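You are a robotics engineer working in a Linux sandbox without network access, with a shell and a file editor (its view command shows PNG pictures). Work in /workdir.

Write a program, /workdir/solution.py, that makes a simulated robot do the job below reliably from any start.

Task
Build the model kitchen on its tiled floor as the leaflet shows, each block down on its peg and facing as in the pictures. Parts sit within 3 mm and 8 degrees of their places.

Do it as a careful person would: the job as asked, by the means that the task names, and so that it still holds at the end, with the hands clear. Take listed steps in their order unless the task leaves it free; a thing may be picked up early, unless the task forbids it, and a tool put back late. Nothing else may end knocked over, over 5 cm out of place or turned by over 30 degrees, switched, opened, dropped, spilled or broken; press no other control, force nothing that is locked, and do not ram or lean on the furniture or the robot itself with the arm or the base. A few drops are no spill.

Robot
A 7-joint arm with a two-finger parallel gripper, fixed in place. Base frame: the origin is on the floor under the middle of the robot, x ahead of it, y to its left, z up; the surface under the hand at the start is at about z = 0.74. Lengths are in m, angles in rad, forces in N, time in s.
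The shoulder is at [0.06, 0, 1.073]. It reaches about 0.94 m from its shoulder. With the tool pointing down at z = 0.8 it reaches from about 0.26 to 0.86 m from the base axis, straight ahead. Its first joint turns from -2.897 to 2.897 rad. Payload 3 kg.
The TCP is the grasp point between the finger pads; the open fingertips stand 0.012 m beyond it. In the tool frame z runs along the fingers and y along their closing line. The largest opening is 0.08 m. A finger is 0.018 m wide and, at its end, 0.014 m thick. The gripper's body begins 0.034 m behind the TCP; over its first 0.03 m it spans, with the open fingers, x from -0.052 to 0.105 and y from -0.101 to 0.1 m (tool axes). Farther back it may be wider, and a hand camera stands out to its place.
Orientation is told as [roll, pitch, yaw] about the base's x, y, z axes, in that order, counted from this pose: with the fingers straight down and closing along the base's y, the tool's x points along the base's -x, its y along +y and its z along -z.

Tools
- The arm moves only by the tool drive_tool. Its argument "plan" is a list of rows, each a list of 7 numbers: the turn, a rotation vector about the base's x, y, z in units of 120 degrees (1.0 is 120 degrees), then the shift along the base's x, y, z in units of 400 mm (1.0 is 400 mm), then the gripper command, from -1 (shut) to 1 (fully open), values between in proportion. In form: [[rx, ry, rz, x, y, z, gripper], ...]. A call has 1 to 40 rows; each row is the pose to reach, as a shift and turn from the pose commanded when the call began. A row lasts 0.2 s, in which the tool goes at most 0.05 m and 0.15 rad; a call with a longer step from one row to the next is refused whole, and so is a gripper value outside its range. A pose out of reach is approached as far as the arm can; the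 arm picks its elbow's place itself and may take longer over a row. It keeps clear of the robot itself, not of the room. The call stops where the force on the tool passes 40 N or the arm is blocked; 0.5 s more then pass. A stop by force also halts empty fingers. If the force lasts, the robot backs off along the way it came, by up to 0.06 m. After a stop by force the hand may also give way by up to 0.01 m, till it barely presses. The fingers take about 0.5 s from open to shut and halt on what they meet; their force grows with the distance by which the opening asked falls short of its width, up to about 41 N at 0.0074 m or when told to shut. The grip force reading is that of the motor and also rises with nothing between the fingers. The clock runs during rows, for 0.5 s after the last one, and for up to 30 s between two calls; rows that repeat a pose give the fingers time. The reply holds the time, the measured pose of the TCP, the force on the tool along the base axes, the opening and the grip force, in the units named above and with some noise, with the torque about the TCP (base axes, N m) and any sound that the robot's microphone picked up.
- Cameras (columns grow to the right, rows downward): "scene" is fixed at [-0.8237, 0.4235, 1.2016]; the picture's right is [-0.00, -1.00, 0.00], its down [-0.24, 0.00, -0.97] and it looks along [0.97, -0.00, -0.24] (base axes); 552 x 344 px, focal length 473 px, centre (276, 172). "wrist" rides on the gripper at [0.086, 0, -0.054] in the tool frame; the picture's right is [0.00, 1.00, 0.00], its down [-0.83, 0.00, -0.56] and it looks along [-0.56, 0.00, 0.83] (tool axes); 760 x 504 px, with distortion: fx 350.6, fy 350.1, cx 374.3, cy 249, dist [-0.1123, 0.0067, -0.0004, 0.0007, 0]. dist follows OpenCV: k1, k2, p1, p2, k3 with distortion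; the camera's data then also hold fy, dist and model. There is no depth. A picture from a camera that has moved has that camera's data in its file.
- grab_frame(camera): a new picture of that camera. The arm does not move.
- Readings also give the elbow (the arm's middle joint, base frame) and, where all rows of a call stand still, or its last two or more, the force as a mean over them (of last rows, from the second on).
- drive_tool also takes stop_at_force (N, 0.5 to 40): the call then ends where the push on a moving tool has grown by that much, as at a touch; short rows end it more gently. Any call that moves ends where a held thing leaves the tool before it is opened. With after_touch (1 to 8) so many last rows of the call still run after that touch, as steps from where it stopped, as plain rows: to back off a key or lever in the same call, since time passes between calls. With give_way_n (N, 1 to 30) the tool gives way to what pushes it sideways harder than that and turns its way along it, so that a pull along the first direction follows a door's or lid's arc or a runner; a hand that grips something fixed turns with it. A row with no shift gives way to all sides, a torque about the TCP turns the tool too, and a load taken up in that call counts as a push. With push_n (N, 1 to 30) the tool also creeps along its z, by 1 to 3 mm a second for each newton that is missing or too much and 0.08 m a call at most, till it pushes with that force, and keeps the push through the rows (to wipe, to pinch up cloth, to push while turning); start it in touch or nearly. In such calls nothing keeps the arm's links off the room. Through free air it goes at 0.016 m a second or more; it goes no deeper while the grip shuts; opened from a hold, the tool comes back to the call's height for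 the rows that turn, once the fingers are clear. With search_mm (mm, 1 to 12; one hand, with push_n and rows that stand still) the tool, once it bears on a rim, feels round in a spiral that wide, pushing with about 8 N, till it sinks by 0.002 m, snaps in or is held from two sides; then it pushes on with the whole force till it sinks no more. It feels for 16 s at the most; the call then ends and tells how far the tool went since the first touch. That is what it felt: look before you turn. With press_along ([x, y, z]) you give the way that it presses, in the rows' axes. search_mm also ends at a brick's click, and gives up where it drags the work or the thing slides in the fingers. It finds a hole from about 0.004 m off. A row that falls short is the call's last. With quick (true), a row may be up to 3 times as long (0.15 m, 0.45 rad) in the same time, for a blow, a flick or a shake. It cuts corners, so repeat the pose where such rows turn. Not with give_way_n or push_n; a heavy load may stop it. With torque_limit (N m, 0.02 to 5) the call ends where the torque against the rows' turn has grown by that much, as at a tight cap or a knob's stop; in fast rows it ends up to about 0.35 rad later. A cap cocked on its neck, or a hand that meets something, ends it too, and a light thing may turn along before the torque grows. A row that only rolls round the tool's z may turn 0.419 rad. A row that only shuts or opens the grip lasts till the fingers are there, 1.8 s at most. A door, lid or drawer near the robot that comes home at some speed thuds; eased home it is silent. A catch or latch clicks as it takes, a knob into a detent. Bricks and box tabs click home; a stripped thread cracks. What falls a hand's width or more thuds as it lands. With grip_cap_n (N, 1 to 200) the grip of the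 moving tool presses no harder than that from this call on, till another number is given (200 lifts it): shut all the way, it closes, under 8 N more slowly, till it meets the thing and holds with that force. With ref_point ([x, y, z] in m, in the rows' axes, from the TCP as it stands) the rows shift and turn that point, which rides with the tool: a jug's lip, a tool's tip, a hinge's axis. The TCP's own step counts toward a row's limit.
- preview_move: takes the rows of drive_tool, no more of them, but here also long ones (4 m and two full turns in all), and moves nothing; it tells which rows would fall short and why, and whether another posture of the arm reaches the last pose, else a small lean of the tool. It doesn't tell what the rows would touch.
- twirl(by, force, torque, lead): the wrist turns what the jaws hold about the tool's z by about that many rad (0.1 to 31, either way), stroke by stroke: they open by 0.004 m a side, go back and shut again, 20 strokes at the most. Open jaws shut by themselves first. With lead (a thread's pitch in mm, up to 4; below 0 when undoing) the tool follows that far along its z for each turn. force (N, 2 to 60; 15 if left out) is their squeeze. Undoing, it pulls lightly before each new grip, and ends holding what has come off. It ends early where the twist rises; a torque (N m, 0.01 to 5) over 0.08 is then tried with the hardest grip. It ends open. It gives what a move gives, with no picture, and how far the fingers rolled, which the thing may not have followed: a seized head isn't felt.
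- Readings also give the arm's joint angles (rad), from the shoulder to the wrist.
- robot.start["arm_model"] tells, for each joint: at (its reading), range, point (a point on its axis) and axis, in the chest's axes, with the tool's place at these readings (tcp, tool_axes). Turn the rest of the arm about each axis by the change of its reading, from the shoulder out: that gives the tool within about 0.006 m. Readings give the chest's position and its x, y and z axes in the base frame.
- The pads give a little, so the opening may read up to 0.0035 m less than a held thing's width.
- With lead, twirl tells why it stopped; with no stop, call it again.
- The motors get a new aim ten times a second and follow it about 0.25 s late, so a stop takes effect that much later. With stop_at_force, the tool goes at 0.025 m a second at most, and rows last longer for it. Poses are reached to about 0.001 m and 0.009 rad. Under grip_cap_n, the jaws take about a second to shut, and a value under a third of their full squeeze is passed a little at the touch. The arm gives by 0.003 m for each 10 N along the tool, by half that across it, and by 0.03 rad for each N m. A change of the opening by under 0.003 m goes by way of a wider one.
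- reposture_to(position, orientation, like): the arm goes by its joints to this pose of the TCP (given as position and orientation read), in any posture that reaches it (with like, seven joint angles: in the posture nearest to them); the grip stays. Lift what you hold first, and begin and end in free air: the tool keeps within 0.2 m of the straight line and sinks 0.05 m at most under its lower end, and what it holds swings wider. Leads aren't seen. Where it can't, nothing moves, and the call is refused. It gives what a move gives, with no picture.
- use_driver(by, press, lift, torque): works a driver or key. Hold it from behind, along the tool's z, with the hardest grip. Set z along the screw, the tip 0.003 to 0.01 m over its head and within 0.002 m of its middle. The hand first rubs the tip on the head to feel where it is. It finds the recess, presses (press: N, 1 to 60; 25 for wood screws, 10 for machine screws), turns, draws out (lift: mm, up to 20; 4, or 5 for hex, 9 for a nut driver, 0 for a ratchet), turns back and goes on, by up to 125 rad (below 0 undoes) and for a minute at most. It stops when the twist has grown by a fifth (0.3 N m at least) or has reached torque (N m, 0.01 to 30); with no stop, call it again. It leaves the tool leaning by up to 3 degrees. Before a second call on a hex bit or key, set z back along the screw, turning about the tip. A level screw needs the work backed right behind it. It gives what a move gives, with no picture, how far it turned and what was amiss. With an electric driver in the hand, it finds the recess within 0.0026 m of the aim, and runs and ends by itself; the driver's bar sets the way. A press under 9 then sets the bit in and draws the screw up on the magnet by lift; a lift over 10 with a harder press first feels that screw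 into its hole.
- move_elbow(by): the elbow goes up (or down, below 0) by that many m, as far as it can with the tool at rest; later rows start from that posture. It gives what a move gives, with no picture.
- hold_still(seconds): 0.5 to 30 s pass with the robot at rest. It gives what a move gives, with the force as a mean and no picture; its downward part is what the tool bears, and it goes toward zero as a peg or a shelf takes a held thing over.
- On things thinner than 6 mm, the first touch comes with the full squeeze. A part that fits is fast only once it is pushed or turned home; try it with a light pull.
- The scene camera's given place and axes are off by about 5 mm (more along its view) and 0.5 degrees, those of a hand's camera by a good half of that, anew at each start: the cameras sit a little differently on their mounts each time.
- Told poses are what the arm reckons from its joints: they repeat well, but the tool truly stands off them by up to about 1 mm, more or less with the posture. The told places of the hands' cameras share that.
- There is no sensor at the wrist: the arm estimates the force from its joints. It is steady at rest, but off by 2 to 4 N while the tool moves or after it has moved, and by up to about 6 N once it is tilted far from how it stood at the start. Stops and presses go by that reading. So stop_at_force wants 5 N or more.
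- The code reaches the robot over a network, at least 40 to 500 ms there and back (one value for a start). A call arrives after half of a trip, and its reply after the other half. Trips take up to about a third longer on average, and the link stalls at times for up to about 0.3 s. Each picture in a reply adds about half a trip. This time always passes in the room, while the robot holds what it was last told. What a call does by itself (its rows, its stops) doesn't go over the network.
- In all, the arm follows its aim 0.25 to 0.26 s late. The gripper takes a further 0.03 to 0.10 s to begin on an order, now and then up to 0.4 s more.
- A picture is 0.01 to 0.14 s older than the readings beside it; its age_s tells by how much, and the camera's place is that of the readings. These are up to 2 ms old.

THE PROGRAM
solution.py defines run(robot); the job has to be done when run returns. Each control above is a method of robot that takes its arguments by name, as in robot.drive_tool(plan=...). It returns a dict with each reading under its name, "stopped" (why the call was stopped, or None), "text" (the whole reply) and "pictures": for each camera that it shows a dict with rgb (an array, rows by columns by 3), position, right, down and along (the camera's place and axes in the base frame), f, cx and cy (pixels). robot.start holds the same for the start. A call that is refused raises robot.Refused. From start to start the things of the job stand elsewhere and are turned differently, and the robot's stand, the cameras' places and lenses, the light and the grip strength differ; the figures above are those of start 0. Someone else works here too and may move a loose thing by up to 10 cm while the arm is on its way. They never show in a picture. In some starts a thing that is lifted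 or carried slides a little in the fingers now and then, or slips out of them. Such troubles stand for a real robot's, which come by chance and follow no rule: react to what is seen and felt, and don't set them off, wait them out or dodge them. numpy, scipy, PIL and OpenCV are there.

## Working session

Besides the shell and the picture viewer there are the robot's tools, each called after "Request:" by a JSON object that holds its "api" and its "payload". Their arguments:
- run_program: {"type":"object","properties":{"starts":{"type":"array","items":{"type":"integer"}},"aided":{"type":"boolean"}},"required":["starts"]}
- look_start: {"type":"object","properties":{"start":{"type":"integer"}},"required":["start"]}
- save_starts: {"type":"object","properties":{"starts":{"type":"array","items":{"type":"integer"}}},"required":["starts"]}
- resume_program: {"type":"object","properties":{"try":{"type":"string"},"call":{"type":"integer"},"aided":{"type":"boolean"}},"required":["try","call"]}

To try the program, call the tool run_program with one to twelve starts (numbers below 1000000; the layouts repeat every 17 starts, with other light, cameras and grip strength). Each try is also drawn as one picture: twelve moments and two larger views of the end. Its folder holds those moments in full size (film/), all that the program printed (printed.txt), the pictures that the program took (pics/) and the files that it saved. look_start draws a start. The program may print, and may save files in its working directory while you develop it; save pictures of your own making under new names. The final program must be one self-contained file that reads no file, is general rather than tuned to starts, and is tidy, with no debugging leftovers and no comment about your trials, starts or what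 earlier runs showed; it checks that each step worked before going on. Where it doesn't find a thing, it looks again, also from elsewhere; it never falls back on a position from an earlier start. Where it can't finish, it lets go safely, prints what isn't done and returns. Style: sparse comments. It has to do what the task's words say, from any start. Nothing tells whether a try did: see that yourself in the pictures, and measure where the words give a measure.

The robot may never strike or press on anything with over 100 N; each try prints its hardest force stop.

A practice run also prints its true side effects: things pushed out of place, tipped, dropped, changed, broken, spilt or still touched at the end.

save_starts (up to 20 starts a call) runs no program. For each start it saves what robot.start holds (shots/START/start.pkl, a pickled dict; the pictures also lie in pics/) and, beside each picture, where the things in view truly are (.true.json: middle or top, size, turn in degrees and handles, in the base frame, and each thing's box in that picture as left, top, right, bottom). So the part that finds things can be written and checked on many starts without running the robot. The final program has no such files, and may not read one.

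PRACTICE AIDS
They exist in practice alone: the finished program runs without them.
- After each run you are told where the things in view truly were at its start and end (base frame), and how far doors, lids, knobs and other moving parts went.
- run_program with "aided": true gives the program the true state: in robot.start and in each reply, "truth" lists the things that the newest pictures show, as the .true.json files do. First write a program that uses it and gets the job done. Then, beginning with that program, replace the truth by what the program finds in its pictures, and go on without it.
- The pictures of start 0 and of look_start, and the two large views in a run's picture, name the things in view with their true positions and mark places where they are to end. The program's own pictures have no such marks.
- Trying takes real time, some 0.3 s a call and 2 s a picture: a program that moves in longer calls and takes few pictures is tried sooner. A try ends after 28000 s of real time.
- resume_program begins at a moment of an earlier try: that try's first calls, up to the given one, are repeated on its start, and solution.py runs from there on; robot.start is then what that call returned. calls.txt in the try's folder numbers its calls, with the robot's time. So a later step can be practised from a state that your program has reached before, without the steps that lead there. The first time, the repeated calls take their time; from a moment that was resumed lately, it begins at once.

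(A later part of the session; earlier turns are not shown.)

```bash
cd /workdir; cat src/00_head.py src/10_parts.py src/28_kinds.py
```

```text
"""Builds the model kitchen of the leaflet on its tiled floor."""
import collections
import copy
import functools
import itertools
import math

import cv2
import numpy as np
from scipy import ndimage, special
from scipy.spatial.transform import Rotation

cv2.setNumThreads(1)

MM = 0.001
UP = np.array([0.0, 0.0, 1.0])
CORNERS = np.array(list(itertools.product((-1.0, 1.0), repeat=3)))


class Mishap(Exception):
    """A step did not work, and is to be tried again."""


class Unfinished(Exception):
    """The job can't be finished."""


# ---------------------------------------------------------------- geometry

def unit(v):
    return v / np.maximum(np.linalg.norm(v, axis=-1, keepdims=True), 1e-12)


def wrap(angle):
    return (angle + math.pi) % (2 * math.pi) - math.pi


def turn(w):
    return Rotation.from_rotvec(w).as_matrix()


def turn_z(angle):
    return turn(np.multiply.outer(angle, UP))


def turn_vector(R):
    return Rotation.from_matrix(R).as_rotvec()


def pose(R=np.eye(3), p=(0.0, 0.0, 0.0)):
    R, p = np.asarray(R), np.asarray(p)
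    T = np.zeros(np.broadcast_shapes(R.shape[:-2], p.shape[:-1]) + (4, 4))
    T[..., :3, :3], T[..., :3, 3], T[..., 3, 3] = R, p, 1.0
    return T


def inverse(T):
    R = np.swapaxes(T[..., :3, :3], -1, -2)
    return pose(R, -(R @ T[..., :3, 3:])[..., 0])


def apply(T, points):
    return np.asarray(points) @ np.swapaxes(T[..., :3, :3], -1, -2) + (T[:3, 3] if T.ndim == 2 else T[..., None, :3, 3])


def shifted(T, by):
    return pose(T[..., :3, :3], T[..., :3, 3] + by)


def backed(T, by):
    return shifted(T, -by * T[..., :3, 2])


def twisted(T, step, about):
    """T turned by step[3:] about a point and then shifted by step[:3]."""
    R = turn(step[..., 3:])
    return pose(R, about + step[..., :3] - R @ about) @ T


def grid(*axes):
    return np.stack(np.meshgrid(*axes, indexing="ij"), -1)


def heading(T):
    return math.atan2(T[1, 0], T[0, 0])


def angle_between(A, B):
    return float(np.linalg.norm(turn_vector(A[:3, :3] @ B[:3, :3].T)))


def distance(A, B):
    return np.linalg.norm(A[..., :3, 3] - B[..., :3, 3], axis=-1)


class Boxes:
    """Oriented boxes: their poses (n, 4, 4) and half sizes (n, 3)."""

    def __init__(self, poses=(), halves=()):
        self.poses = np.reshape(poses, (-1, 4, 4))
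        self.halves = np.reshape(halves, (-1, 3))

    @staticmethod
    def spanning(spans):
        spans = np.reshape(spans, (-1, 3, 2)) * MM
        return Boxes(pose(p=spans.mean(2)), np.abs(spans[..., 1] - spans[..., 0]) / 2)

    def __add__(self, other):
        return Boxes(np.concatenate([self.poses, other.poses]), np.concatenate([self.halves, other.halves]))

    def __len__(self):
        return len(self.halves)

    def __getitem__(self, index):
        return Boxes(self.poses[index], self.halves[index])

    def moved(self, T):
        return Boxes(T @ self.poses, self.halves)

    def grown(self, by):
        return Boxes(self.poses, self.halves + by)

    def corners(self):
        return apply(self.poses, CORNERS * self.halves[:, None]).reshape(-1, 3)

    def local(self, points):
        return (points - self.poses[:, None, :3, 3]) @ self.poses[:, :3, :3]

    def contain(self, points):
        return (np.abs(self.local(points)) <= self.halves[:, None]).all(2).any(0)

    def hide(self, eye, points):
        """Which of the points lie behind or inside a box, as seen from the eye."""
        middle = points.mean(0)
        sight, to_box = middle - eye, self.poses[:, :3, 3] - eye
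        along = np.clip(to_box @ sight / (sight @ sight), 0, 1)
        spread = np.linalg.norm(points - middle, axis=1).max()
        near = self[np.linalg.norm(to_box - along[:, None] * sight, axis=1) < spread + np.linalg.norm(self.halves, axis=1)]
        start = near.local(eye[None])
        step = 1 / (near.local(points) - start + 1e-12)
        centre, width = -start * step, np.abs(near.halves[:, None] * step)
        low, high = centre - width, centre + width
        enter = np.maximum(np.maximum(low[..., 0], low[..., 1]), low[..., 2])
        leave = np.minimum(np.minimum(high[..., 0], high[..., 1]), high[..., 2])
        return ((enter < leave) & (enter < 1) & (leave > 0)).any(0)

    def clearance(self, placements, others, cap=0.03):
        """For each placement of these boxes, a lower bound of their distance from the others."""
        result = np.full(len(placements), cap)
        mine = placements[:, None] @ self.poses
        offset = others.local(mine[..., :3, 3].reshape(-1, 3))
        rough = np.linalg.norm(np.maximum(np.abs(offset) - others.halves[:, None], 0), axis=2)
        j, k = np.nonzero(rough < np.tile(np.linalg.norm(self.halves, axis=1), len(placements)) + cap)
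        for s in range(0, len(j), 20000):
            jj, kk = j[s:s + 20000], k[s:s + 20000]
            R = np.swapaxes(others.poses[jj, :3, :3], 1, 2) @ mine.reshape(-1, 4, 4)[kk, :3, :3]
            t, a, b, A = offset[jj, kk], others.halves[jj], self.halves[kk % len(self)], np.abs(R)
            gap = np.maximum((np.abs(t) - a - (A @ b[..., None])[..., 0]).max(1),
                             (np.abs((t[:, None] @ R)[:, 0]) - b - (a[:, None] @ A)[:, 0]).max(1))
            u, v = [1, 2, 0], [2, 0, 1]
            cross = (np.abs(t[:, v, None] * R[:, u] - t[:, u, None] * R[:, v])
                     - a[:, u, None] * A[:, v] - a[:, v, None] * A[:, u]
                     - b[:, None, u] * A[:, :, v] - b[:, None, v] * A[:, :, u])
            sine = np.sqrt(np.maximum(1 - R * R, 1e-9))
            gap = np.maximum(gap, np.where(sine > 0.02, cross / sine, -1.0).max((1, 2)))
            np.minimum.at(result, kk // len(self), gap)
        return result


def join(groups):
    return sum(groups, Boxes())


# ---------------------------------------------------------------- the kit and its leaflet (sizes in mm)

PEG_HEIGHT = 5


def block(width, depth, low, high, x=0.0, y=0.0):
    return x - width / 2, x + width / 2, y - depth / 2, y + depth / 2, low, high


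def peg(level, x=0.0, y=0.0, width=14, depth=14):
    return block(width, depth, level, level + PEG_HEIGHT, x, y)


ROW, ISLAND_ROW, MIDDLE, ISLAND_MIDDLE = 62.0, -50.0, 20.5, -30.5
FLOOR_PEGS = [(x, ROW) for x in (-118.5, -77.5, -36.5, MIDDLE, 77.5, 118.5)] + [(ISLAND_MIDDLE + x, ISLAND_ROW) for x in (-51, 0, 51)]
FLOOR = Boxes.spanning([block(290, 190, -15, 0)] + [peg(0, x, y) for x, y in FLOOR_PEGS])
TILE_LINES = ([((x, -94, 0), (x, 94, 0), UP, True) for x in range(-120, 121, 40)]
              + [((-144, y, 0), (144, y, 0), UP, True) for y in range(-80, 81, 40)])
BENCH_HEIGHT, MAT_LEVEL, TABLE_LEVEL, TRAY_HEIGHT = 0.74, -0.015, -0.025, 0.06
WORK_MAT = Boxes.spanning(block(900, 320, -10, 0))
LEAFLET = Boxes.spanning(block(420, 3, 0, 300, y=1.5))


# ---------------------------------------------------------------- the blocks and their places (sizes in mm)

QUARTER_TURNS = np.rint(Rotation.create_group("O").as_matrix())
CREAM, WHITE, BLACK = (-0.02, -0.02, 0.36), (-0.035, 0.03, 0.5), (-0.04, 0.07, -0.85)


class Pattern:
    """Marks on one face of a block: printed ones that change its brightness, or pegs, which change its hue."""

    def __init__(self, half, lean, marks, raised, trust):
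        R = turn([lean, 0, 0])
        self.half, self.raised, self.trust = np.abs(R.T) @ half, raised, trust
        self.frame, self.marks = pose(R, R[:, 2] * self.half[2]), np.array(marks) * (MM, MM, MM, MM, 1)

    def measure(self, T, view, others):
        """How strongly the marks show if the block lies thus (1: as printed), and the spread of that figure."""
        frame = T @ self.frame
        eye = apply(inverse(frame), view.eye)
        sight = unit(eye)
        if sight[2] < 0.22:
            return None
        pixel = np.linalg.norm(eye) / view.focal[0] / np.sqrt(1 - sight[:2] ** 2)
        inner = self.half[:2] - 0.6 * MM - 1.3 * pixel
        axes = [np.linspace(-r, r, max(3, int(2 * r / max(step, 0.5 * MM)))) for r, step in zip(inner, pixel)]
        points = apply(frame, grid(*axes, [0.0]).reshape(-1, 3))
        uv = view.project(points)
        seen = view.shows(uv) & ~others.hide(view.eye, points)
        if inner.min() < 2 * MM or seen.mean() < 0.3:
            return None
        shift = -self.raised * 0.7 * PEG_HEIGHT * MM * sight[:2] / sight[2]
        spans = [[special.ndtr((axis - mark[2 * k] - shift[k]) / blur) - special.ndtr((axis - mark[2 * k + 1] - shift[k]) / blur)
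                  for k, (axis, blur) in enumerate(zip(axes, np.hypot(pixel, 0.4 * MM)))] for mark in self.marks]
        model = sum(mark[4] * np.outer(*span) for mark, span in zip(self.marks, spans)).ravel()
        colours = view.colours(uv)
        actual = tint(colours) @ (1, -1, 0) if self.raised else np.log(colours @ (0.6, 0.3, 0.1) + 6)
        actual = actual * (-1 if self.raised and np.median(tint(colours)[:, 1]) < -0.6 else 1)
        shading = np.polynomial.legendre.legvander2d(*(grid(*axes) / inner).reshape(-1, 2).T, (2, 2 if self.raised else 4))[seen]
        both = np.column_stack([model, actual])[seen]
        model, actual = (both - shading @ np.linalg.lstsq(shading, both, rcond=1e-4)[0]).T
        power = model @ model + 1e-9
        strength = model @ actual / power
        return strength, 2.7 * np.std(actual - np.clip(strength, 0, 1.5) * model) / math.sqrt(power)

    def evidence(self, T, view, others):
        """The log odds that the marks are there."""
        strength, spread = self.measure(T, view, others) or (0.0, 100.0)
        there, absent = spread ** 2 + 0.3 ** 2, spread ** 2 + 0.08 ** 2
        strength = np.clip(strength, 0.0, 1.3 + spread)
        odds = 0.5 * ((strength - 0.04) ** 2 / absent - (strength - 1) ** 2 / there + math.log(absent / there))
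        return self.trust * math.asinh(odds / self.trust)


class Kind:
    """A kind of block. Its frame lies in the middle of its body, with the front towards -y.

    The sizes are given from its foot. Marks are rectangles (from, to, from, to, change of log brightness)."""

    def __init__(self, name, size, colour, extras=(), front=(), top=(), holes=((0, 0, 15, 15),), likenesses=1, tubes=(), handles=Boxes()):
        self.name, self.colour = name, np.float32(colour)
        self.half = np.array(size) * MM / 2
        self.boxes = Boxes.spanning([block(*size[:2], 0, size[2]), *extras]).moved(pose(p=-self.half * UP))
        self.body, self.extras = self.boxes[:1], self.boxes[1:]
        panels = [[(x, y, size[2] / 2) for x, y in ((a, c), (b, c), (b, d), (a, d))] for a, b, c, d, dark in top if dark < -1]
        lines = [(panel[k - 1], panel[k], UP, False) for panel in panels for k in range(4)]
        seams = [[(x, -size[1] / 2, (c + d - size[2]) / 2) for x in (a, b)] for a, b, c, d, _ in front if d - c < 0.55]
        self.plain, self.outline = Outline(self.body, 0.003), Outline(self.boxes, 0.002, lines)
        self.seamed = Outline(self.boxes, 0.002, lines + [(*seam, (0, -1, 0), True) for seam in seams])
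        if tubes:
            tubes = [(np.subtract(a, self.half * UP / MM), np.subtract(b, self.half * UP / MM), r) for a, b, r in tubes]
            circle = turn_z(np.linspace(0, 2 * math.pi, 17))[:, 0]
            rims = [(b + r * u, b + r * v, UP, False) for _, b, r in tubes if r > 5 for u, v in zip(circle, circle[1:])]
            self.outline = self.seamed = Outline(self.body, 0.0015, rims, tubes, self.extras.grown(-0.6 * MM))
        self.pegs = self.extras[[span[5] - span[4] == PEG_HEIGHT for span in extras] or slice(0)]
        self.handles = handles.moved(pose(p=-self.half * UP))
        self.likenesses = pose(turn_z(np.arange(likenesses) * 2 * math.pi / likenesses))
        front = [(a, b, c - size[2] / 2, d - size[2] / 2, dark) for a, b, c, d, dark in front]
        foot = [(x - w / 2, x + w / 2, -y - d / 2, -y + d / 2, -0.5) for x, y, w, d in holes]
        pegs = [(*span[:4], 0.3) for span in extras if span[5] - span[4] == PEG_HEIGHT]
        self.patterns = [Pattern(self.half, *face) for face in ((math.pi / 2, front, False, 6), (0, top, False, 6),
                                                                (0, pegs, True, 6), (math.pi, foot, False, 1.5)) if face[1]]

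    def probes(self):
        """Points inside the block and just outside of it, with weights that add up to 1 and to -1."""
        cells = grid(*[np.arange(-0.0385, 0.04, 0.0035)] * 3).reshape(-1, 3)
        extras = apply(self.extras.poses, grid(*[(-0.6, 0, 0.6)] * 3).reshape(-1, 3) * self.extras.halves[:, None]).reshape(-1, 3)
        groups = [cells[self.body.contain(cells) & ~self.body.grown(-0.004).contain(cells)], extras[::2],
                  cells[self.boxes.grown(0.0062).contain(cells) & ~self.boxes.grown(0.0027).contain(cells)][::3]]
        return np.vstack(groups), np.concatenate([np.full(len(g), w / len(g)) for g, w in zip(groups, (0.6, 0.4, -1))])

    def turns(self, within):
        """The quarter turns that leave the body's shape as it is, to within so much."""
        return QUARTER_TURNS[np.abs(np.abs(QUARTER_TURNS) @ self.half - self.half).max(1) <= within / 2 + 1e-9]


def line(half, level, width=1.0, dark=-0.9):
    return -half, half, level - width / 2, level + width / 2, dark


def door(level, dark):
    return [line(16, level - 3, 1, dark), line(20, level, 0.5, dark), line(16, level + 3, 1, dark), line(20, 5.4, 0.4, -0.5)]


WIDE = Kind("wide drawer", (72, 40, 52), CREAM, [peg(52)], [line(28, 48.7, 0.7), line(35, 25.7, 0.4), line(28, 22.3, 0.7)])
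LOW = Kind("low drawer", (40, 40, 33), CREAM, [peg(33)], [line(15, 29.5, dark=-0.6), line(19, 5, 0.4, -0.5)])
HOB = Kind("hob", (72, 40, 10), WHITE, [peg(10, 0, 13, 30, 6)], top=[(-28.7, 28.7, -18.5, 3.9, -1.2)])
SPLASHBACK = Kind("splashback", (72, 14, 34), (-0.1, -0.77, 0.1), [peg(34, 0, 0, 30, 6)], holes=[(0, 0, 31, 7)], likenesses=2)
HOOD = Kind("hood", (58, 22, 36), (-0.05, 0.05, 0.3), [block(20, 16, 36, 50, y=3)],
            [line(22, 7.5), line(22, 28)] + [(x - w, x + w, 7.5, 28, -0.9) for x, w in ((-21.5, 0.5), (0, 1), (21.5, 0.5))], holes=[(0, 4, 31, 7)])
OVEN = Kind("oven", (40, 40, 70), (0.0, 0.02, 0.05), [peg(70)],
            [line(18, 67, 2), line(15.5, 47.2, 23.5), line(18, 28.3, 2.5), line(15.5, 12, 18)])
COFFEE = Kind("coffee machine", (40, 40, 70), BLACK, [peg(70)],
              [line(15, 52.2, 22.5, 0.8), line(3, 57.7, 11.5, -0.8), line(19, 31.5, 11, 0.6), line(18, 34, 3, -0.6)])
CUPBOARD = Kind("cupboard", (40, 40, 44), CREAM, front=[line(15, 3.5, dark=-0.4)])
LARDER = Kind("larder", (40, 40, 147), CREAM, front=door(67.5, -0.8))
FRIDGE = Kind("fridge", (40, 40, 147), (-0.2, 0.15, 0.1), front=door(58.3, -0.55))
ISLAND = Kind("island unit", (50, 46, 51), (0.0, -0.01, -0.45), [peg(51)], [line(24, z, 0.6, -0.35) for z in (4.5, 20, 35.5)])
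ISLAND_TOP = Kind("island top", (158, 54, 11), WHITE, [peg(11, -50, 4.5), peg(11, 47, -15, 7, 7)],
                  top=[(32.5, 62, -3.5, 18.5, -0.4)], holes=[(x, 0, 15, 15) for x in (-51, 0, 51)])
SCALE = Kind("scale", (24, 24, 10), (-0.04, 0.05, -1.0), [block(15, 15, 10, 16)], likenesses=4, tubes=[((0, 0, 10), (0, 0, 16), 9.2)],
             handles=join(Boxes.spanning(block(18.4, 8, 10, 16)).moved(pose(turn_z(k * math.pi / 8))) for k in range(8)))
SPOUT = [(0, 0, 11.8), (0, 0, 27), (0, 3, 29.3), (0, 12, 30), (0, 14.3, 28), (0, 14.3, 23.5)]
TAP = Kind("tap", (14, 14, 11.8), (-0.02, 0.02, -0.1), [block(3.8, 3.8, 11.8, 30), block(3.8, 15, 28, 31.8, y=7.5), block(3.4, 3.4, 23.5, 30, y=14.3)],
           holes=[(0, 0, 8, 8)], tubes=[(a, b, 2.0) for a, b in zip(SPOUT, SPOUT[1:])], handles=Boxes.spanning(block(4, 13, 17, 32, y=3.5)))
SMALL = (SCALE, TAP)


class Slot:
    """A place in the kitchen, in the floor's frame, and the slot whose peg it sits on."""

    def __init__(self, kind, x, y, on=None):
        self.kind, self.on = kind, on
        foot = np.zeros(3) if on is None else on.T[:3, 3] + on.kind.half * UP
        self.T = pose(p=foot + (x * MM, y * MM, kind.half[2]))


def leaflet_steps():
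    lows = [Slot(LOW, x, ROW) for x in (-36.5, 77.5)]
    wide = Slot(WIDE, MIDDLE, ROW)
    hob = Slot(HOB, 0, 0, wide)
    splashback = Slot(SPLASHBACK, 0, 13, hob)
    machines = [Slot(OVEN, 0, 0, lows[0]), Slot(COFFEE, 0, 0, lows[1])]
    units = [Slot(ISLAND, ISLAND_MIDDLE + x, ISLAND_ROW) for x in (-51, 0, 51)]
    top = Slot(ISLAND_TOP, 0, 0, units[1])
    return [wide, *lows, hob, splashback, Slot(HOOD, 0, -4, splashback), *machines, *(Slot(CUPBOARD, 0, 0, slot) for slot in machines),
            Slot(FRIDGE, -77.5, ROW), Slot(LARDER, -118.5, ROW), Slot(LARDER, 118.5, ROW), *units, top,
            Slot(TAP, 47, -15, top), Slot(SCALE, -50, 4.5, top)]
```

```bash
cd /workdir; cat src/35_chain.py src/40_arm.py
```

```text
# ---------------------------------------------------------------- the arm

TOOL_DOWN = np.diag([-1.0, 1.0, -1.0])
WIDEST = 0.08
TIP = 0.0123
BODY = Boxes.spanning([(-23, 23, -101, 101, -62, -34), (-32, 32, -104, 104, -108, -62), (-52, -23, -17, 17, -81, -43),
                       (30, 75, -6, 6, -97, -68), (73, 110, -14, 14, -83, -46), (-45, 45, -86, 104, -146, -108),
                       (-48, 48, -48, 48, -290, -146)])


def fingers(opening, travel=0.0):
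    w = opening / 2 / MM
    return Boxes.spanning([(-x, x, s * (w + a), s * (w + b + travel / MM), z0, z1) for s in (-1, 1) for x, a, b, z0, z1 in
                           ((9, 0, 14.5, -6, TIP / MM), (10, 4, 21, -14, -5), (11, 9, 27, -34, -14))])


def hand(opening):
    return BODY + fingers(opening)


def reading_pose(reply):
    return pose(Rotation.from_euler("xyz", reply["orientation"]).as_matrix() @ TOOL_DOWN, reply["position"])


class Chain:
    """The arm's kinematics, for many poses at once."""

    def __init__(self, start):
        model, chest = start["arm_model"], pose(np.transpose(start["chest axes"]), start["chest position"])
        self.at, self.range = np.array(model["at"]), np.array(model["range"])
        self.range[3, 0] = 0.66
        self.points, self.axes = apply(chest, model["point"]), np.array(model["axis"]) @ chest[:3, :3].T
        self.tool = reading_pose(start)
        self.shoulder = self.points[1]

    def forward(self, q):
        R, p, points, axes = np.eye(3), np.zeros((len(q), 3)), [], []
        for point, axis, angle in zip(self.points, self.axes, (q - self.at).T):
            points.append(p + R @ point)
            axes.append(np.broadcast_to(R @ axis, p.shape))
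            K = np.cross(np.eye(3), axis)
            R = R @ (np.eye(3) + np.sin(angle)[:, None, None] * K + (1 - np.cos(angle))[:, None, None] * (K @ K))
            p = points[-1] - R @ point
        return pose(R, p) @ self.tool, np.stack(points, 1), np.stack(axes, 1)

    def bearing(self, T):
        offset = T[..., :3, 3] - self.shoulder
        return np.arctan2(offset[..., 1], offset[..., 0])

    def split(self, T):
        """An orientation as a turn about the vertical, within the wrist's range, and a lean after it."""
        z = T[..., :3, 2]
        lean = unit(np.cross(-UP, z)) * np.arccos(np.clip(-z[..., 2:], -1, 1))
        upright = turn(-lean) @ T[..., :3, :3] @ TOOL_DOWN
        middle = self.bearing(T) - self.range[6].mean()
        return middle + wrap(np.arctan2(upright[..., 1, 0], upright[..., 0, 0]) - middle), lean

    def solve(self, T):
        """For each pose: how far the joints stay from their ends (below 0: out of reach), and the arm's points."""
        q = np.tile([0.0, 0.55, 0.0, 1.7, 0.0, 0.9, 0.0], (len(T), 1))
        q[:, 0] = self.bearing(T)
        q[:, 6] = q[:, 0] - self.split(T)[0]
        ease = np.array([1.0, 1.0, 0.25, 1.0, 0.6, 1.0, 1.0])
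        for i in range(16):
            now, points, axes = self.forward(q)
            error = np.hstack([T[:, :3, 3] - now[:, :3, 3], 0.3 * turn_vector(T[:, :3, :3] @ np.swapaxes(now[:, :3, :3], 1, 2))])
            J = np.concatenate([np.cross(axes, now[:, None, :3, 3] - points), 0.3 * axes], 2)
            pull = -q * np.array([0, 0, 0.5, 0, 0.2, 0, 0]) * (i < 12)
            gram = np.swapaxes(J, 1, 2) @ (J * ease[:, None]) + np.eye(6) * (2e-3 if i < 4 else 5e-5)
            rest = error - (pull[:, None] @ J)[:, 0]
            q = q + np.clip(pull + ease * (J @ np.linalg.solve(gram, rest[..., None]))[..., 0], -0.4, 0.4)
            q[:, 3] = np.maximum(q[:, 3], 0.55)
        # Where the tool comes into line with the forearm the wrist turns over, unless it goes straight through.
        wrist = np.maximum(q[:, 5] * np.cos(q[:, 4]), np.where((np.abs(q[:, 4]) < 0.6) & (q[:, 5] > -0.3), 0.045, -1))
        slack = np.minimum(np.minimum(q - self.range[:, 0], self.range[:, 1] - q).min(1), wrist)
        return np.where(np.linalg.norm(error, axis=1) < 0.002, slack, -1.0), points


def between(A, B, step, angle):
    """Poses from A (left out) straight to B."""
    shift, w = B[:3, 3] - A[:3, 3], turn_vector(B[:3, :3] @ A[:3, :3].T)
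    n = max(1, math.ceil(max(np.linalg.norm(shift) / step, np.linalg.norm(w) / angle)))
    f = np.arange(1, n + 1)[:, None] / n
    return pose(turn(f * w) @ A[:3, :3], A[:3, 3] + f * shift)


def upper_hull(values):
    x = np.arange(len(values))
    for i, j in itertools.combinations(x, 2):
        values = np.where((x > i) & (x < j), np.maximum(values, np.interp(x, (i, j), values[[i, j]])), values)
    return values


class Arm:
    """Moves the tool in the frame in which the hand's camera is told, which differs a little from the readings'."""

    def __init__(self, robot):
        self.robot, self.chain = robot, Chain(robot.start)
        self.grip, self.load = WIDEST, Boxes()
        self.offset, self.mount, self.grey = np.zeros(3), np.eye(4), None
        self.read(robot.start)
        self.camera = inverse(self.T) @ View(robot.start["pictures"]["wrist"]).told

    def read(self, reply):
        self.T = shifted(reading_pose(reply), self.offset)
        self.width, self.stopped, self.joints = reply["width"], reply["stopped"], np.array(reply["joint angles"])

    def rows(self, poses):
        turns = turn_vector(poses[:, :3, :3] @ self.T[:3, :3].T) / math.radians(120)
        grip = np.full(len(poses), np.clip(2 * self.grip / WIDEST - 1, -1, 1))
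        return np.column_stack([turns, (poses[:, :3, 3] - self.T[:3, 3]) / 0.4, grip]).tolist()

    def follow(self, path, step=0.04, **options):
        """Goes straight from pose to pose; False if the arm was stopped on the way or fell short."""
        path = [self.T] + list(path)
        todo = np.concatenate([between(A, B, step, min(0.12, 4 * step)) for A, B in zip(path, path[1:])])
        while len(todo):
            turned = np.linalg.norm(turn_vector(todo[:40, :3, :3] @ self.T[:3, :3].T), axis=1) > 2.8
            n = int(np.argmax(turned)) if turned.any() else len(turned)
            self.read(self.robot.drive_tool(plan=self.rows(todo[:n]), **options))
            short = np.linalg.norm(self.T[:3, 3] - todo[n - 1, :3, 3]) > 0.008 or angle_between(self.T, todo[n - 1]) > 0.028
            if self.stopped or short:
                return False
            todo = todo[n:]
        return True

    def set_grip(self, opening, **options):
        self.grip = opening
        self.read(self.robot.drive_tool(plan=self.rows(self.T[None]), **options))

    def creep(self, target, step):
        """Goes slowly to a pose; False if something is in the way."""
        return any(self.follow([target], step, stop_at_force=8) or distance(self.T, target) < 0.0012 for _ in range(2))

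    def touch(self, depth):
        """Goes down until the tool meets something; True if it did."""
        self.follow([shifted(self.T, -depth * UP)], 0.0015, stop_at_force=7)
        return bool(self.stopped)

    def settle(self, target, point):
        """Corrects the tool's pose until a point that rides on it is where it should be."""
        for _ in range(3):
            error = apply(target, point) - apply(self.T, point)
            if np.linalg.norm(error[:2]) > 0.0004:
                self.follow([shifted(self.T, error)] * 2)

    def feel_for_hole(self):
        self.read(self.robot.drive_tool(plan=self.rows(np.array([self.T] * 3)), push_n=9, search_mm=4, press_along=[0, 0, -1]))

    def shape(self):
        return hand(self.width) + self.load

    def straighten(self):
        """Brings the arm back to the posture that the plans assume: the elbow up and the wrist not turned over."""
        points = self.chain.forward(self.joints[None])[1][0] - self.chain.shoulder
        if abs(unit(np.cross(points[5], UP)) @ points[3]) > 0.05:
            self.read(self.robot.move_elbow(by=0.3))
        if abs(self.joints[2]) > 1.9 or self.joints[3] < 0.5 or abs(self.joints[4]) > 1.9 or self.joints[5] < -0.35:
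            for _ in range(25):
                if self.T[2, 3] < self.chain.shoulder[2] + 0.03:
                    self.follow([shifted(self.T, 0.06 * UP)])
            bearing = float(self.chain.bearing(self.T))
            place = self.chain.shoulder + (0.5 * math.cos(bearing), 0.5 * math.sin(bearing), 0.08)
            self.read(self.robot.reposture_to(position=place.tolist(), orientation=[0, 0, bearing], like=[bearing, 0, 0, 1.8, 0, 1.3, 0]))

    def travel(self, target, obstacles, opening):
        """Goes clear of the obstacles to a pose; False if there is no way or the arm did not get there."""
        self.straighten()
        shape = self.shape() if len(self.load) else hand(min(opening, self.width)) + fingers(max(opening, self.width))
        path = self.route(self.T, target, shape, obstacles)
        if path is None:
            return False
        self.grip = opening
        return self.follow(path[np.r_[0, :len(path) - 1, -2, -1, -1]])

    def look(self):
        blind = fingers(self.width).moved(inverse(self.camera))
        view = View(self.robot.grab_frame(camera="wrist")["pictures"]["wrist"], self.mount, blind, self.grey)
        view.reading = shifted(self.T, -self.offset)
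        return view

    def adopt(self, views, mount, grey):
        """Takes over a calibration, and finds the offset of the readings from the same views."""
        A = np.vstack([np.hstack([view.reading[:3, :3], np.eye(3)[:, :2]]) for view in views])
        x = np.linalg.lstsq(A, np.concatenate([view.told[:3, 3] - view.reading[:3, 3] for view in views]), rcond=None)[0]
        R = Rotation.from_matrix([view.reading[:3, :3].T @ view.told[:3, :3] for view in views]).mean().as_matrix()
        self.T = shifted(self.T, np.r_[x[3:], 0] - self.offset)
        self.camera, self.offset, self.mount, self.grey = pose(R, x[:3]), np.r_[x[3:], 0], mount, grey
        for view in views:
            view.grey = grey

    def aimed(self, eyes, targets, bearings):
        """Tool poses that put the camera at the eyes, with the targets in the middle of its picture."""
        along = unit(targets - eyes)
        right = np.stack([-np.sin(bearings), np.cos(bearings), 0 * bearings], -1)
        right = unit(right - along * (along * right).sum(-1, keepdims=True))
        return pose(np.stack([right, np.cross(along, right), along], -1), eyes) @ inverse(self.camera)

    def room(self, poses, obstacles):
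        """For each pose: the joints' slack, and how far the wrist and forearm stay from the obstacles."""
        slack, points = self.chain.solve(poses)
        if not len(obstacles):
            return slack, np.ones(len(poses))
        spots = np.stack([points[:, 5] + f * (points[:, 3] - points[:, 5]) for f in (0, 0.25, 0.5)], 1)
        beyond = np.maximum(np.abs(obstacles.local(spots.reshape(-1, 3))) - obstacles.halves[:, None], 0)
        return slack, np.linalg.norm(beyond, axis=2).min(0).reshape(-1, 3).min(1) - 0.08

    def arc(self, A, B):
        """Poses from A to B, turning the way that the wrist allows."""
        (yaw0, lean0), (yaw1, lean1) = self.chain.split(A), self.chain.split(B)
        turning = abs(yaw1 - yaw0) + np.linalg.norm(lean1 - lean0)
        f = np.linspace(0, 1, 2 + int(max(np.linalg.norm(B[:3, 3] - A[:3, 3]) / 0.03, turning / 0.115)))[:, None]
        R = turn(lean0 + f * (lean1 - lean0)) @ turn_z(yaw0 + f[:, 0] * (yaw1 - yaw0)) @ TOOL_DOWN
        return pose(R, A[:3, 3] + f * (B[:3, 3] - A[:3, 3]))

    def route(self, A, B, shape, obstacles, margin=0.014):
        """The lowest clear way from A to B for a shape that rides on the tool, or None."""
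        line = self.arc(A, B)
        lifts = np.r_[0:0.06:0.01, 0.06:0.4:0.02]
        lifted = shifted(line[:, None], lifts[:, None] * UP)
        gaps = shape.clearance(lifted.reshape(-1, 4, 4), obstacles, margin).reshape(len(line), -1)
        near_end = np.linalg.norm(line[:, None, :3, 3] - line[[0, -1], :3, 3], axis=2) / 0.05
        near_end = near_end + np.linalg.norm(line[:, None, :2, 0] - line[[0, -1], :2, 0], axis=2) / 0.5
        wanted = np.minimum(margin, (gaps[[0, -1], 0] + near_end * margin).min(1))
        blocked = gaps < wanted[:, None] - 0.002
        heights = np.where(blocked, lifts + np.gradient(lifts), 0).max(1)
        heights = upper_hull(line[:, 2, 3] + ndimage.maximum_filter1d(heights, 3)) - line[:, 2, 3]
        for end in (0, -1):
            if gaps[end, lifts <= heights[end]].min() < min(gaps[end, 0], 0.003) - 0.002:
                return None
        inward = unit((self.chain.shoulder - line[:, :3, 3]) * (1, 1, 0)) * np.sin(np.linspace(0, math.pi, len(line)))[:, None]
        for rise, pull in ((0, 0), (0.05, 0), (0.1, 0), (0.05, 0.06), (0.1, -0.06), (0.12, 0.12), (0.2, 0), (0.2, -0.12)):
            path = shifted(line, (heights + rise)[:, None] * UP + pull * inward)
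            slack, gap = self.room(path, obstacles)
            clear = not pull or (shape.clearance(path, obstacles, margin) >= wanted - 0.002).all()
            if clear and slack.min() >= min(0.05, *slack[[0, -1]]) - 0.004 > -0.03 and gap.min() > min(0, *gap[[0, -1]]) - 0.005:
                return np.concatenate([path, B[None]])
        return None
```

```bash
cd /workdir; cat src/45_plan.py
```

```text
# ---------------------------------------------------------------- planning moves

GRASP = np.dtype([("pose", float, (4, 4)), ("width", float), ("contact", float), ("makeshift", bool), ("by_peg", bool)])
PAD = grid(np.linspace(-8, 8, 9), [0.0], np.linspace(-5, 11.3, 12)).reshape(-1, 3) * MM
STAND_OFF, FINGER_TRAVEL = 0.06, 0.003
OPEN_GROUND = Boxes(pose(p=(0, 0, -0.1)), (1, 1, 0.1))

Move = collections.namedtuple("Move", "cost part grasp goal slot")


def grasps_on(box, rest, axes, margin, easings):
    """For each way to turn the hand: poses on one box of a block, their width and the share of a pad that touches."""
    half = box.halves[0]
    for axis, angle, flip in itertools.product(axes, np.radians(np.arange(0, 360, 15)), (1, -1)):
        y, width = flip * np.eye(3)[axis], 2 * half[axis]
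        z = turn(y * angle) @ np.roll(y, 1)
        R = np.column_stack([np.cross(y, z), y, z])
        extent = np.abs(R.T) @ half
        sideways = np.linspace(-extent[0], extent[0], 2 * int(np.clip(extent[0] / 0.004, 4, 12)) + 1)
        poses = pose(R, grid(sideways, [0.0], np.arange(-extent[2] - 0.012, extent[2], 0.0005))[:, 0] @ R.T)
        flat, far = poses.reshape(-1, 4, 4), np.flatnonzero(np.abs(z) > 0.1)
        short = (apply(flat, [(-0.009, 0, TIP), (0.009, 0, TIP)]) * np.sign(z) <= half - margin).all(1)
        palm_free = BODY.clearance(box.poses[0] @ flat, box + rest, 0.006) >= 0.006
        chosen = np.zeros(poses.shape[:2], bool)
        for faces in (far, far[:1], far[1:]) if len(far) > 1 else (far,):
            deepest = np.cumprod((palm_free & short[:, faces].all(1)).reshape(chosen.shape), axis=1).sum(1) - 1
            for less in easings:
                chosen[deepest >= less, deepest[deepest >= less] - less] = True
        poses = box.poses[0] @ poses[chosen]
        poses = poses[fingers(width, FINGER_TRAVEL).clearance(poses, rest) > margin / 3]
        if len(poses):
            yield poses, width, box.contain(apply(poses, PAD).reshape(-1, 3)).reshape(len(poses), -1).mean(1)


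@functools.lru_cache(None)
def grasps_of(kind):
    """Tool poses in a block's frame: on its body, and makeshift ones on its pegs and other handles."""
    found, thin = [], kind.half.min() < 0.006
    for poses, width, contact in grasps_on(kind.body, kind.extras, np.flatnonzero(kind.half < 0.0365), 0.0016, (0, 3, 6) if thin else (0, 3, 12, 24)):
        found += [(T, width, share, False, False) for T, share in zip(poses, contact) if share > min(0.24, 12 * kind.half.max())]
    for boxes, axes, margin in ((kind.pegs, (0, 1), -1e-6), (kind.handles, (0,), 0.0016)):
        for box in (boxes[k:k + 1] for k in range(len(boxes))):
            for poses, width, contact in grasps_on(box, kind.body.grown(-1e-5), axes, margin, (0,)):
                k = np.argmax(contact - 3 * distance(poses @ pose(p=TIP * UP), box.poses[0]))
                found += [(poses[k], width, contact[k], True, margin < 0)] * bool(contact[k] > 0.025 and (margin > 0 or poses[k, 2, 2] < -0.7))
    return np.rec.array(found, GRASP)


def stances(kind):
    """Upright, and the leans from which a block rights itself when it is let go."""
    leans = np.minimum(0.55 * np.arctan(kind.half[1::-1] / np.ptp(kind.boxes.corners()[:, 2]) * (3 if kind is TAP else 2)), 0.35)
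    return [np.eye(3)] + [turn(sign * lean * axis) for lean, axis in zip(leans, np.eye(3)) for sign in (-1, 1) if lean > 0.14]


def skewed(T, skew):
    return pose(turn_z(skew) @ T[..., :3, :3], T[..., :3, 3])


def across(width, skew):
    """The opening that takes in a block of this width when the hand comes askew."""
    return width / math.cos(skew) + 0.018 * math.tan(abs(skew))


def crowding(tools, width, obstacles):
    """How tight it is for the hand to come to these poses, shut and lift; inf where it can't."""
    gaps = np.tile([0.015, 0.006], (len(tools), 1))
    free = np.ones(len(tools), bool)
    for back, lift in ((0, 0), (0.025, 0), (STAND_OFF, 0), (0, 0.025), (0, 0.05)):
        for k, (shape, least) in enumerate(((BODY, 0.003), (fingers(width, FINGER_TRAVEL), 0.0008))):
            if free.any():
                gaps[free, k] = np.minimum(gaps[free, k], shape.clearance(shifted(backed(tools[free], back), lift * UP), obstacles, 0.015))
                free &= gaps[:, k] > least
    return np.where(free, (1 - gaps / (0.015, 0.006)) ** 2 @ (2.0, 0.6), np.inf)


def cheapest(costs, grasps, each):
    """The indices of the cheapest few grasps for every way that the hand may be turned."""
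    order = np.argsort(costs)[:np.isfinite(costs).sum()]
    ways = np.rint(grasps.pose[order, :3, :3] * 50).reshape(-1, 9) @ np.sqrt(np.arange(2, 11)) + grasps.width[order]
    return np.array([i for way in np.unique(ways) for i in order[ways == way][:each]], int)


class Planner:
    def __init__(self, arm, scene):
        self.arm, self.scene, self.failures, self.safe = arm, scene, [], {}

    def strain(self, tools, obstacles):
        """How near to its limits the arm comes at these poses and just before them; inf where it doesn't reach."""
        slack, gap = self.arm.room(np.concatenate([tools, backed(tools, STAND_OFF), shifted(tools, 0.04 * UP)]), obstacles)
        slack, gap = slack.reshape(3, -1).min(0), gap.reshape(3, -1).min(0)
        cost = np.where((slack > 0.04) & (gap > 0), np.maximum(1 - slack / 0.3, 0) ** 2 + 3 * (slack < 0.06), np.inf)
        for T in self.failures:
            cost += 1.5 * ((distance(tools, T) < 0.02) & (np.abs(tools[:, :3, :3] - T[:3, :3]).max((1, 2)) < 0.15))
        return cost

    def costs(self, kind, poses, grasps, obstacles, reach=True, skew=0.0):
        """For each pose of a block and each grasp: the cost of taking the block from there, or of leaving it there."""
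        tools = skewed(poses[:, None] @ grasps.pose, skew)
        tilt = np.arccos(np.clip(-tools[..., 2, 2], -1, 1))
        lever = np.linalg.norm(tools[..., :2, 3] - poses[:, None, :2, 3], axis=2)
        cost = ((1 - grasps.contact) ** 2 + 0.8 * tilt ** 2 + 0.3 * (grasps.width > 0.065) + grasps.makeshift * (1 + 3 * tilt)
                + (5 + 4e5 * kind.half.prod()) * lever / np.sqrt(grasps.contact))
        cost[(tilt > 1.25) | grasps.by_peg & (poses[:, 2:3, 2] < 0.94)] = np.inf
        if skew:
            cost[(lever > 0.025) | (grasps.width > 0.055) | grasps.makeshift] = np.inf
        gaps = np.array([kind.boxes.clearance(shifted(poses, lift * UP), obstacles, 0.0) for lift in (0, 0.02, 0.05)])
        cost[gaps.min(0) < np.maximum(gaps[0], -0.004) - 0.004] = np.inf
        for width in np.unique(grasps.width):
            among = np.isfinite(cost) & (grasps.width == width)
            cost[among] += crowding(tools[among], across(width, skew), obstacles)
        among = np.isfinite(cost)
        if reach and among.any():
            cost[among] += self.strain(tools[among], obstacles)
        return cost

    def slot_costs(self, slot, obstacles):
        """The poses that fill a slot, and the grasps' costs there; they are higher where the camera won't see the foot."""
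        kind, grasps = slot.kind, grasps_of(slot.kind)
        goals = self.scene.place(slot) @ kind.likenesses
        costs = self.costs(kind, goals, grasps, obstacles)
        costs[:, grasps.makeshift & ((kind is not ISLAND) | (grasps.pose[:, 2, 2] > -0.99))] = np.inf
        rim = face_points(kind.half, 2, -1, np.linspace(-1, 1, 5))
        rim = apply(goals[0], rim + 0.001 * np.sign(rim) * (1, 1, -2) + 0.003 * UP)
        hiding = obstacles + kind.boxes.moved(goals[0])
        for goal, row in zip(goals, costs):
            chosen = cheapest(row, grasps, 8)
            seen = np.array([(~hiding.hide((goal @ grasps.pose[i] @ self.arm.camera)[:3, 3], rim)).sum() for i in chosen])
            row[np.setdiff1d(np.arange(len(row)), chosen)] += 1.0
            row[chosen] += np.maximum(1 - seen / 5, 0)
        return goals, costs

    def free_poses(self, part, R, obstacles, aims):
        """Poses on flat free ground, turned in many ways, for a block that is to lie as R has it."""
        bench, kind = self.scene.bench, part.kind
        places = apply(bench.frame, grid(np.arange(-0.6, 0.6, 0.01), np.arange(-0.15, 0.25, 0.01), [0.0]).reshape(-1, 3))
        places = places[bench.table.grown((-0.075, -0.075, 1)).contain(places)]
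        away = np.linalg.norm((places - self.arm.chain.shoulder)[:, :2], axis=1)
        places, awkward = places[np.abs(away - 0.55) < 0.24], 20 * np.maximum(np.abs(away - 0.55) - 0.07, 0)[np.abs(away - 0.55) < 0.24] ** 2
        half, ground, chosen = np.abs(R) @ kind.half, bench.level(places), []
        places[:, 2] = ground + half[2]
        raised = Boxes(pose(p=(0, 0, 0.02)), half + (0, 0, 0.018))
        standing = obstacles[~np.isin(obstacles.halves[:, 0], (FLOOR.halves[0, 0], WORK_MAT.halves[0, 0], bench.table.halves[0, 0]))]
        for yaw in heading(bench.floor) + np.arange(12) * math.pi / 6:
            poses = pose(turn_z(yaw), places)
            rim = apply(poses, face_points(half + 0.007, 2, 0, np.linspace(-1, 1, 4)))
            flat = (bench.level(rim.reshape(-1, 3)).reshape(len(poses), -1) == ground[:, None]).all(1)
            gap = np.full(len(poses), -1.0)
            gap[flat] = raised.clearance(poses[flat], standing, 0.07)
            for aim, pull, count, apart in aims:
                cost = np.where(gap > 0.008, awkward - 12 * gap + pull * np.linalg.norm((places - aim)[:, :2], axis=1), np.inf)
                for _ in range(count):
                    k = cost.argmin()
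                    if np.isfinite(cost[k]):
                        chosen.append(poses[k] @ pose(R))
                        cost[np.linalg.norm(places - places[k], axis=1) < apart] = np.inf
        return np.unique(np.reshape(chosen, (-1, 4, 4)), axis=0)

    def set_aside(self, part, grasps, taking, R, keep_clear, aims, further):
        """The best move to a free place; `further` gives the cost of going on from each of such places."""
        obstacles = self.scene.obstacles(part)
        poses = self.free_poses(part, R, obstacles + keep_clear, aims) if len(grasps) else []
        if not len(poses):
            return Move(np.inf, part, None, None, None)
        costs = taking + self.costs(part.kind, poses, grasps, obstacles) + distance(poses, part.T)[:, None] * (1.5 + 15 * grasps.by_peg)
        possible = np.isfinite(costs).any(1)
        if possible.any():
            costs[possible] += further(poses[possible])[:, None]
        i, j = np.unravel_index(costs.argmin(), costs.shape)
        return Move(costs[i, j], part, grasps[j], poses[i], None)

    def takings(self, part):
        """The grasps' costs for taking a block. One that is out of reach is taken askew, and turns as the fingers shut."""
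        obstacles = self.scene.obstacles(part)
        for part.skew in (0.0, 0.25, -0.25, 0.5, -0.5):
            costs = self.costs(part.kind, part.T[None], grasps_of(part.kind), obstacles, skew=part.skew)[0]
            if np.isfinite(costs).any() or not np.isfinite(self.costs(part.kind, part.T[None], grasps_of(part.kind), obstacles, False)).any():
                break
        return costs

    @functools.lru_cache(None)
    def standing(self, kind):
        """For each stance of a block, the grasps' costs for leaving it thus on open ground."""
        poses = np.array([pose(R, np.abs(R[2]) @ kind.half * UP) for R in stances(kind)])
        return self.costs(kind, poses, grasps_of(kind), OPEN_GROUND, False) + 2 * (poses[:, 2:3, 2] < 1)

    def staging(self, part, slot, taking, keep_clear=Boxes()):
        """The best move that stands a block up where it can be taken for its slot."""
        scene, kind, grasps = self.scene, part.kind, grasps_of(part.kind)
        goals, leaving = self.slot_costs(slot, scene.bench.fixtures() + scene.kitchen(slot))
        last, later, due = cheapest(leaving.min(0), grasps, 2), scene.obstacles(part) + scene.kitchen(slot), not len(keep_clear)

        def further(poses):
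            poses = np.array([laid_flat(kind, T, scene.bench) for T in poses])
            carrying = distance(poses, goals[0])[:, None] * (1.5 + 25 * due * grasps.by_peg[last])
            return (self.costs(kind, poses, grasps[last], later) + leaving.min(0)[last] + carrying).min(1, initial=np.inf)

        aims = [(part.centre, 1.5, 4, 0.09), (goals[0][:3, 3], 1.5, 2, 0.09)]
        if grasps.by_peg[taking.argmin()]:
            aims.append((part.centre, 20.0, 6, 0.03))
        if due and grasps.by_peg[last].any():
            aims.append((goals[0][:3, 3], 20.0, 8, 0.025))
        for R, standing in zip(stances(kind), self.standing(kind)):
            first = cheapest(taking + standing, grasps, 3)
            move = self.set_aside(part, grasps[first], taking[first], R, keep_clear + kind.body.moved(goals[0]), aims, further)
            if np.isfinite(move.cost):
                break
        return move

    def shifting(self, part, grasps, taking, keep_clear):
        """The best move to a place where a block lies so that it can be stood up, or at least nearer to that."""
        kind, obstacles, moves = part.kind, self.scene.obstacles(part), []
        standing = self.standing(kind).min(0)
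        for up in np.vstack([np.eye(3), -np.eye(3)]):
            R = next(Q for Q in QUARTER_TURNS if Q[2] @ up > 0.5)
            half, now = np.abs(R) @ kind.half, up @ part.T[2, :3]
            if up[2] > 0.5 or (half[2] < 3 * half.min() and kind not in (TAP, SCALE)) or now > 0.7:
                lying = self.costs(kind, pose(R, half * UP)[None], grasps_of(kind), OPEN_GROUND, False)[0]
                then = cheapest(lying + standing, grasps_of(kind), 1)

                def further(poses):
                    costs = self.costs(kind, poses, grasps_of(kind)[then], obstacles) + standing[then]
                    return costs.min(1, initial=12 - 3 * up[2]) + 3 * (up[2] < 0.5)

                moves.append(self.set_aside(part, grasps, taking, R, keep_clear, [(part.centre, 0.5, 6, 0.1)], further))
        return min(moves, key=lambda move: move.cost)

    def aside(self, part, keep_clear, depth=2):
        """A move that takes a block out of the way, or else one that frees it."""
        taking, grasps = self.takings(part), grasps_of(part.kind)
        if not np.isfinite(taking).any():
            return self.freeing(part, part.T, depth - 1) if depth else None
        slot = [slot for slot in self.scene.open_slots() if slot.kind is part.kind][0]
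        keep_clear = keep_clear + self.scene.kitchen().grown(0.03)
        move = self.staging(part, slot, taking, keep_clear)
        if not np.isfinite(move.cost):
            first = cheapest(taking, grasps, 4)
            move = self.shifting(part, grasps[first], taking[first], keep_clear + part.kind.body.moved(part.T).grown(0.02))
        return move if np.isfinite(move.cost) else None

    def freeing(self, part, T, depth=2):
        """A move of one of the loose blocks that keep the hand from this block at this pose."""
        scene, kind = self.scene, part.kind
        costs = self.costs(kind, T[None], grasps_of(kind), scene.bench.fixtures() + solids(scene.built()))[0]
        chosen = cheapest(costs, grasps_of(kind), 6)
        near = [other for other in scene.loose() if other is not part and distance(other.T, T) < 0.3]
        if not len(chosen) or not near:
            return None
        blocks = np.array([~np.isfinite(self.costs(kind, T[None], grasps_of(kind)[chosen], other.boxes, False)[0]) for other in near])
        order = np.argsort(costs[chosen] + 3 * blocks.sum(0))
        for k in dict.fromkeys(k for column in blocks.T[order] for k in np.flatnonzero(column)):
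            move = self.aside(near[k], kind.body.moved(T).grown(0.1), depth)
            if move:
                return move
        return None

    def towards(self, part, slot):
        """The next move that brings a block into its slot or nearer to that, or None."""
        grasps, taking = grasps_of(part.kind), self.takings(part)
        goals, leaving = self.slot_costs(slot, self.scene.obstacles(part))
        if not np.isfinite(leaving).any():
            return self.freeing(part, goals[0])
        if not np.isfinite(taking).any():
            return self.freeing(part, part.T)
        costs = taking + leaving + distance(part.T, goals[0]) * (1.5 + 25 * grasps.by_peg) + (np.inf if part.skew else 0)
        i, j = np.unravel_index(costs.argmin(), costs.shape)
        move = Move(costs[i, j], part, grasps[j], goals[i], slot)
        if move.cost > leaving.min() + 3 + 2 * part.moves:
            staged = self.staging(part, slot, taking)
            if staged.cost + 1 + 2 * part.moves < move.cost:
                move = staged
        return move if np.isfinite(move.cost) else self.aside(part, Boxes())

    def endangered(self, part):
        """Whether the kitchen, as it grows, would keep the hand from this block."""
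        scene = self.scene
        slot = [slot for slot in scene.open_slots() if slot.kind is part.kind][-1]
        if slot is scene.open_slots()[0] or distance(part.T, scene.bench.floor) > 0.35:
            return False
        now, later = (self.costs(part.kind, part.T[None], grasps_of(part.kind), scene.bench.fixtures() + kitchen).min()
                      for kitchen in (solids(scene.built()), scene.kitchen(slot)))
        return later > now + 2

    def rescue(self):
        """A move that takes an endangered block to a safe place, or None if there is no need."""
        for part in self.scene.loose():
            if part not in self.safe or distance(part.T, self.safe[part]) > 0.01:
                move = self.aside(part, part.boxes) if part.moves < 3 and self.endangered(part) else None
                if move:
                    return move
                self.safe[part] = part.T
        return None
```

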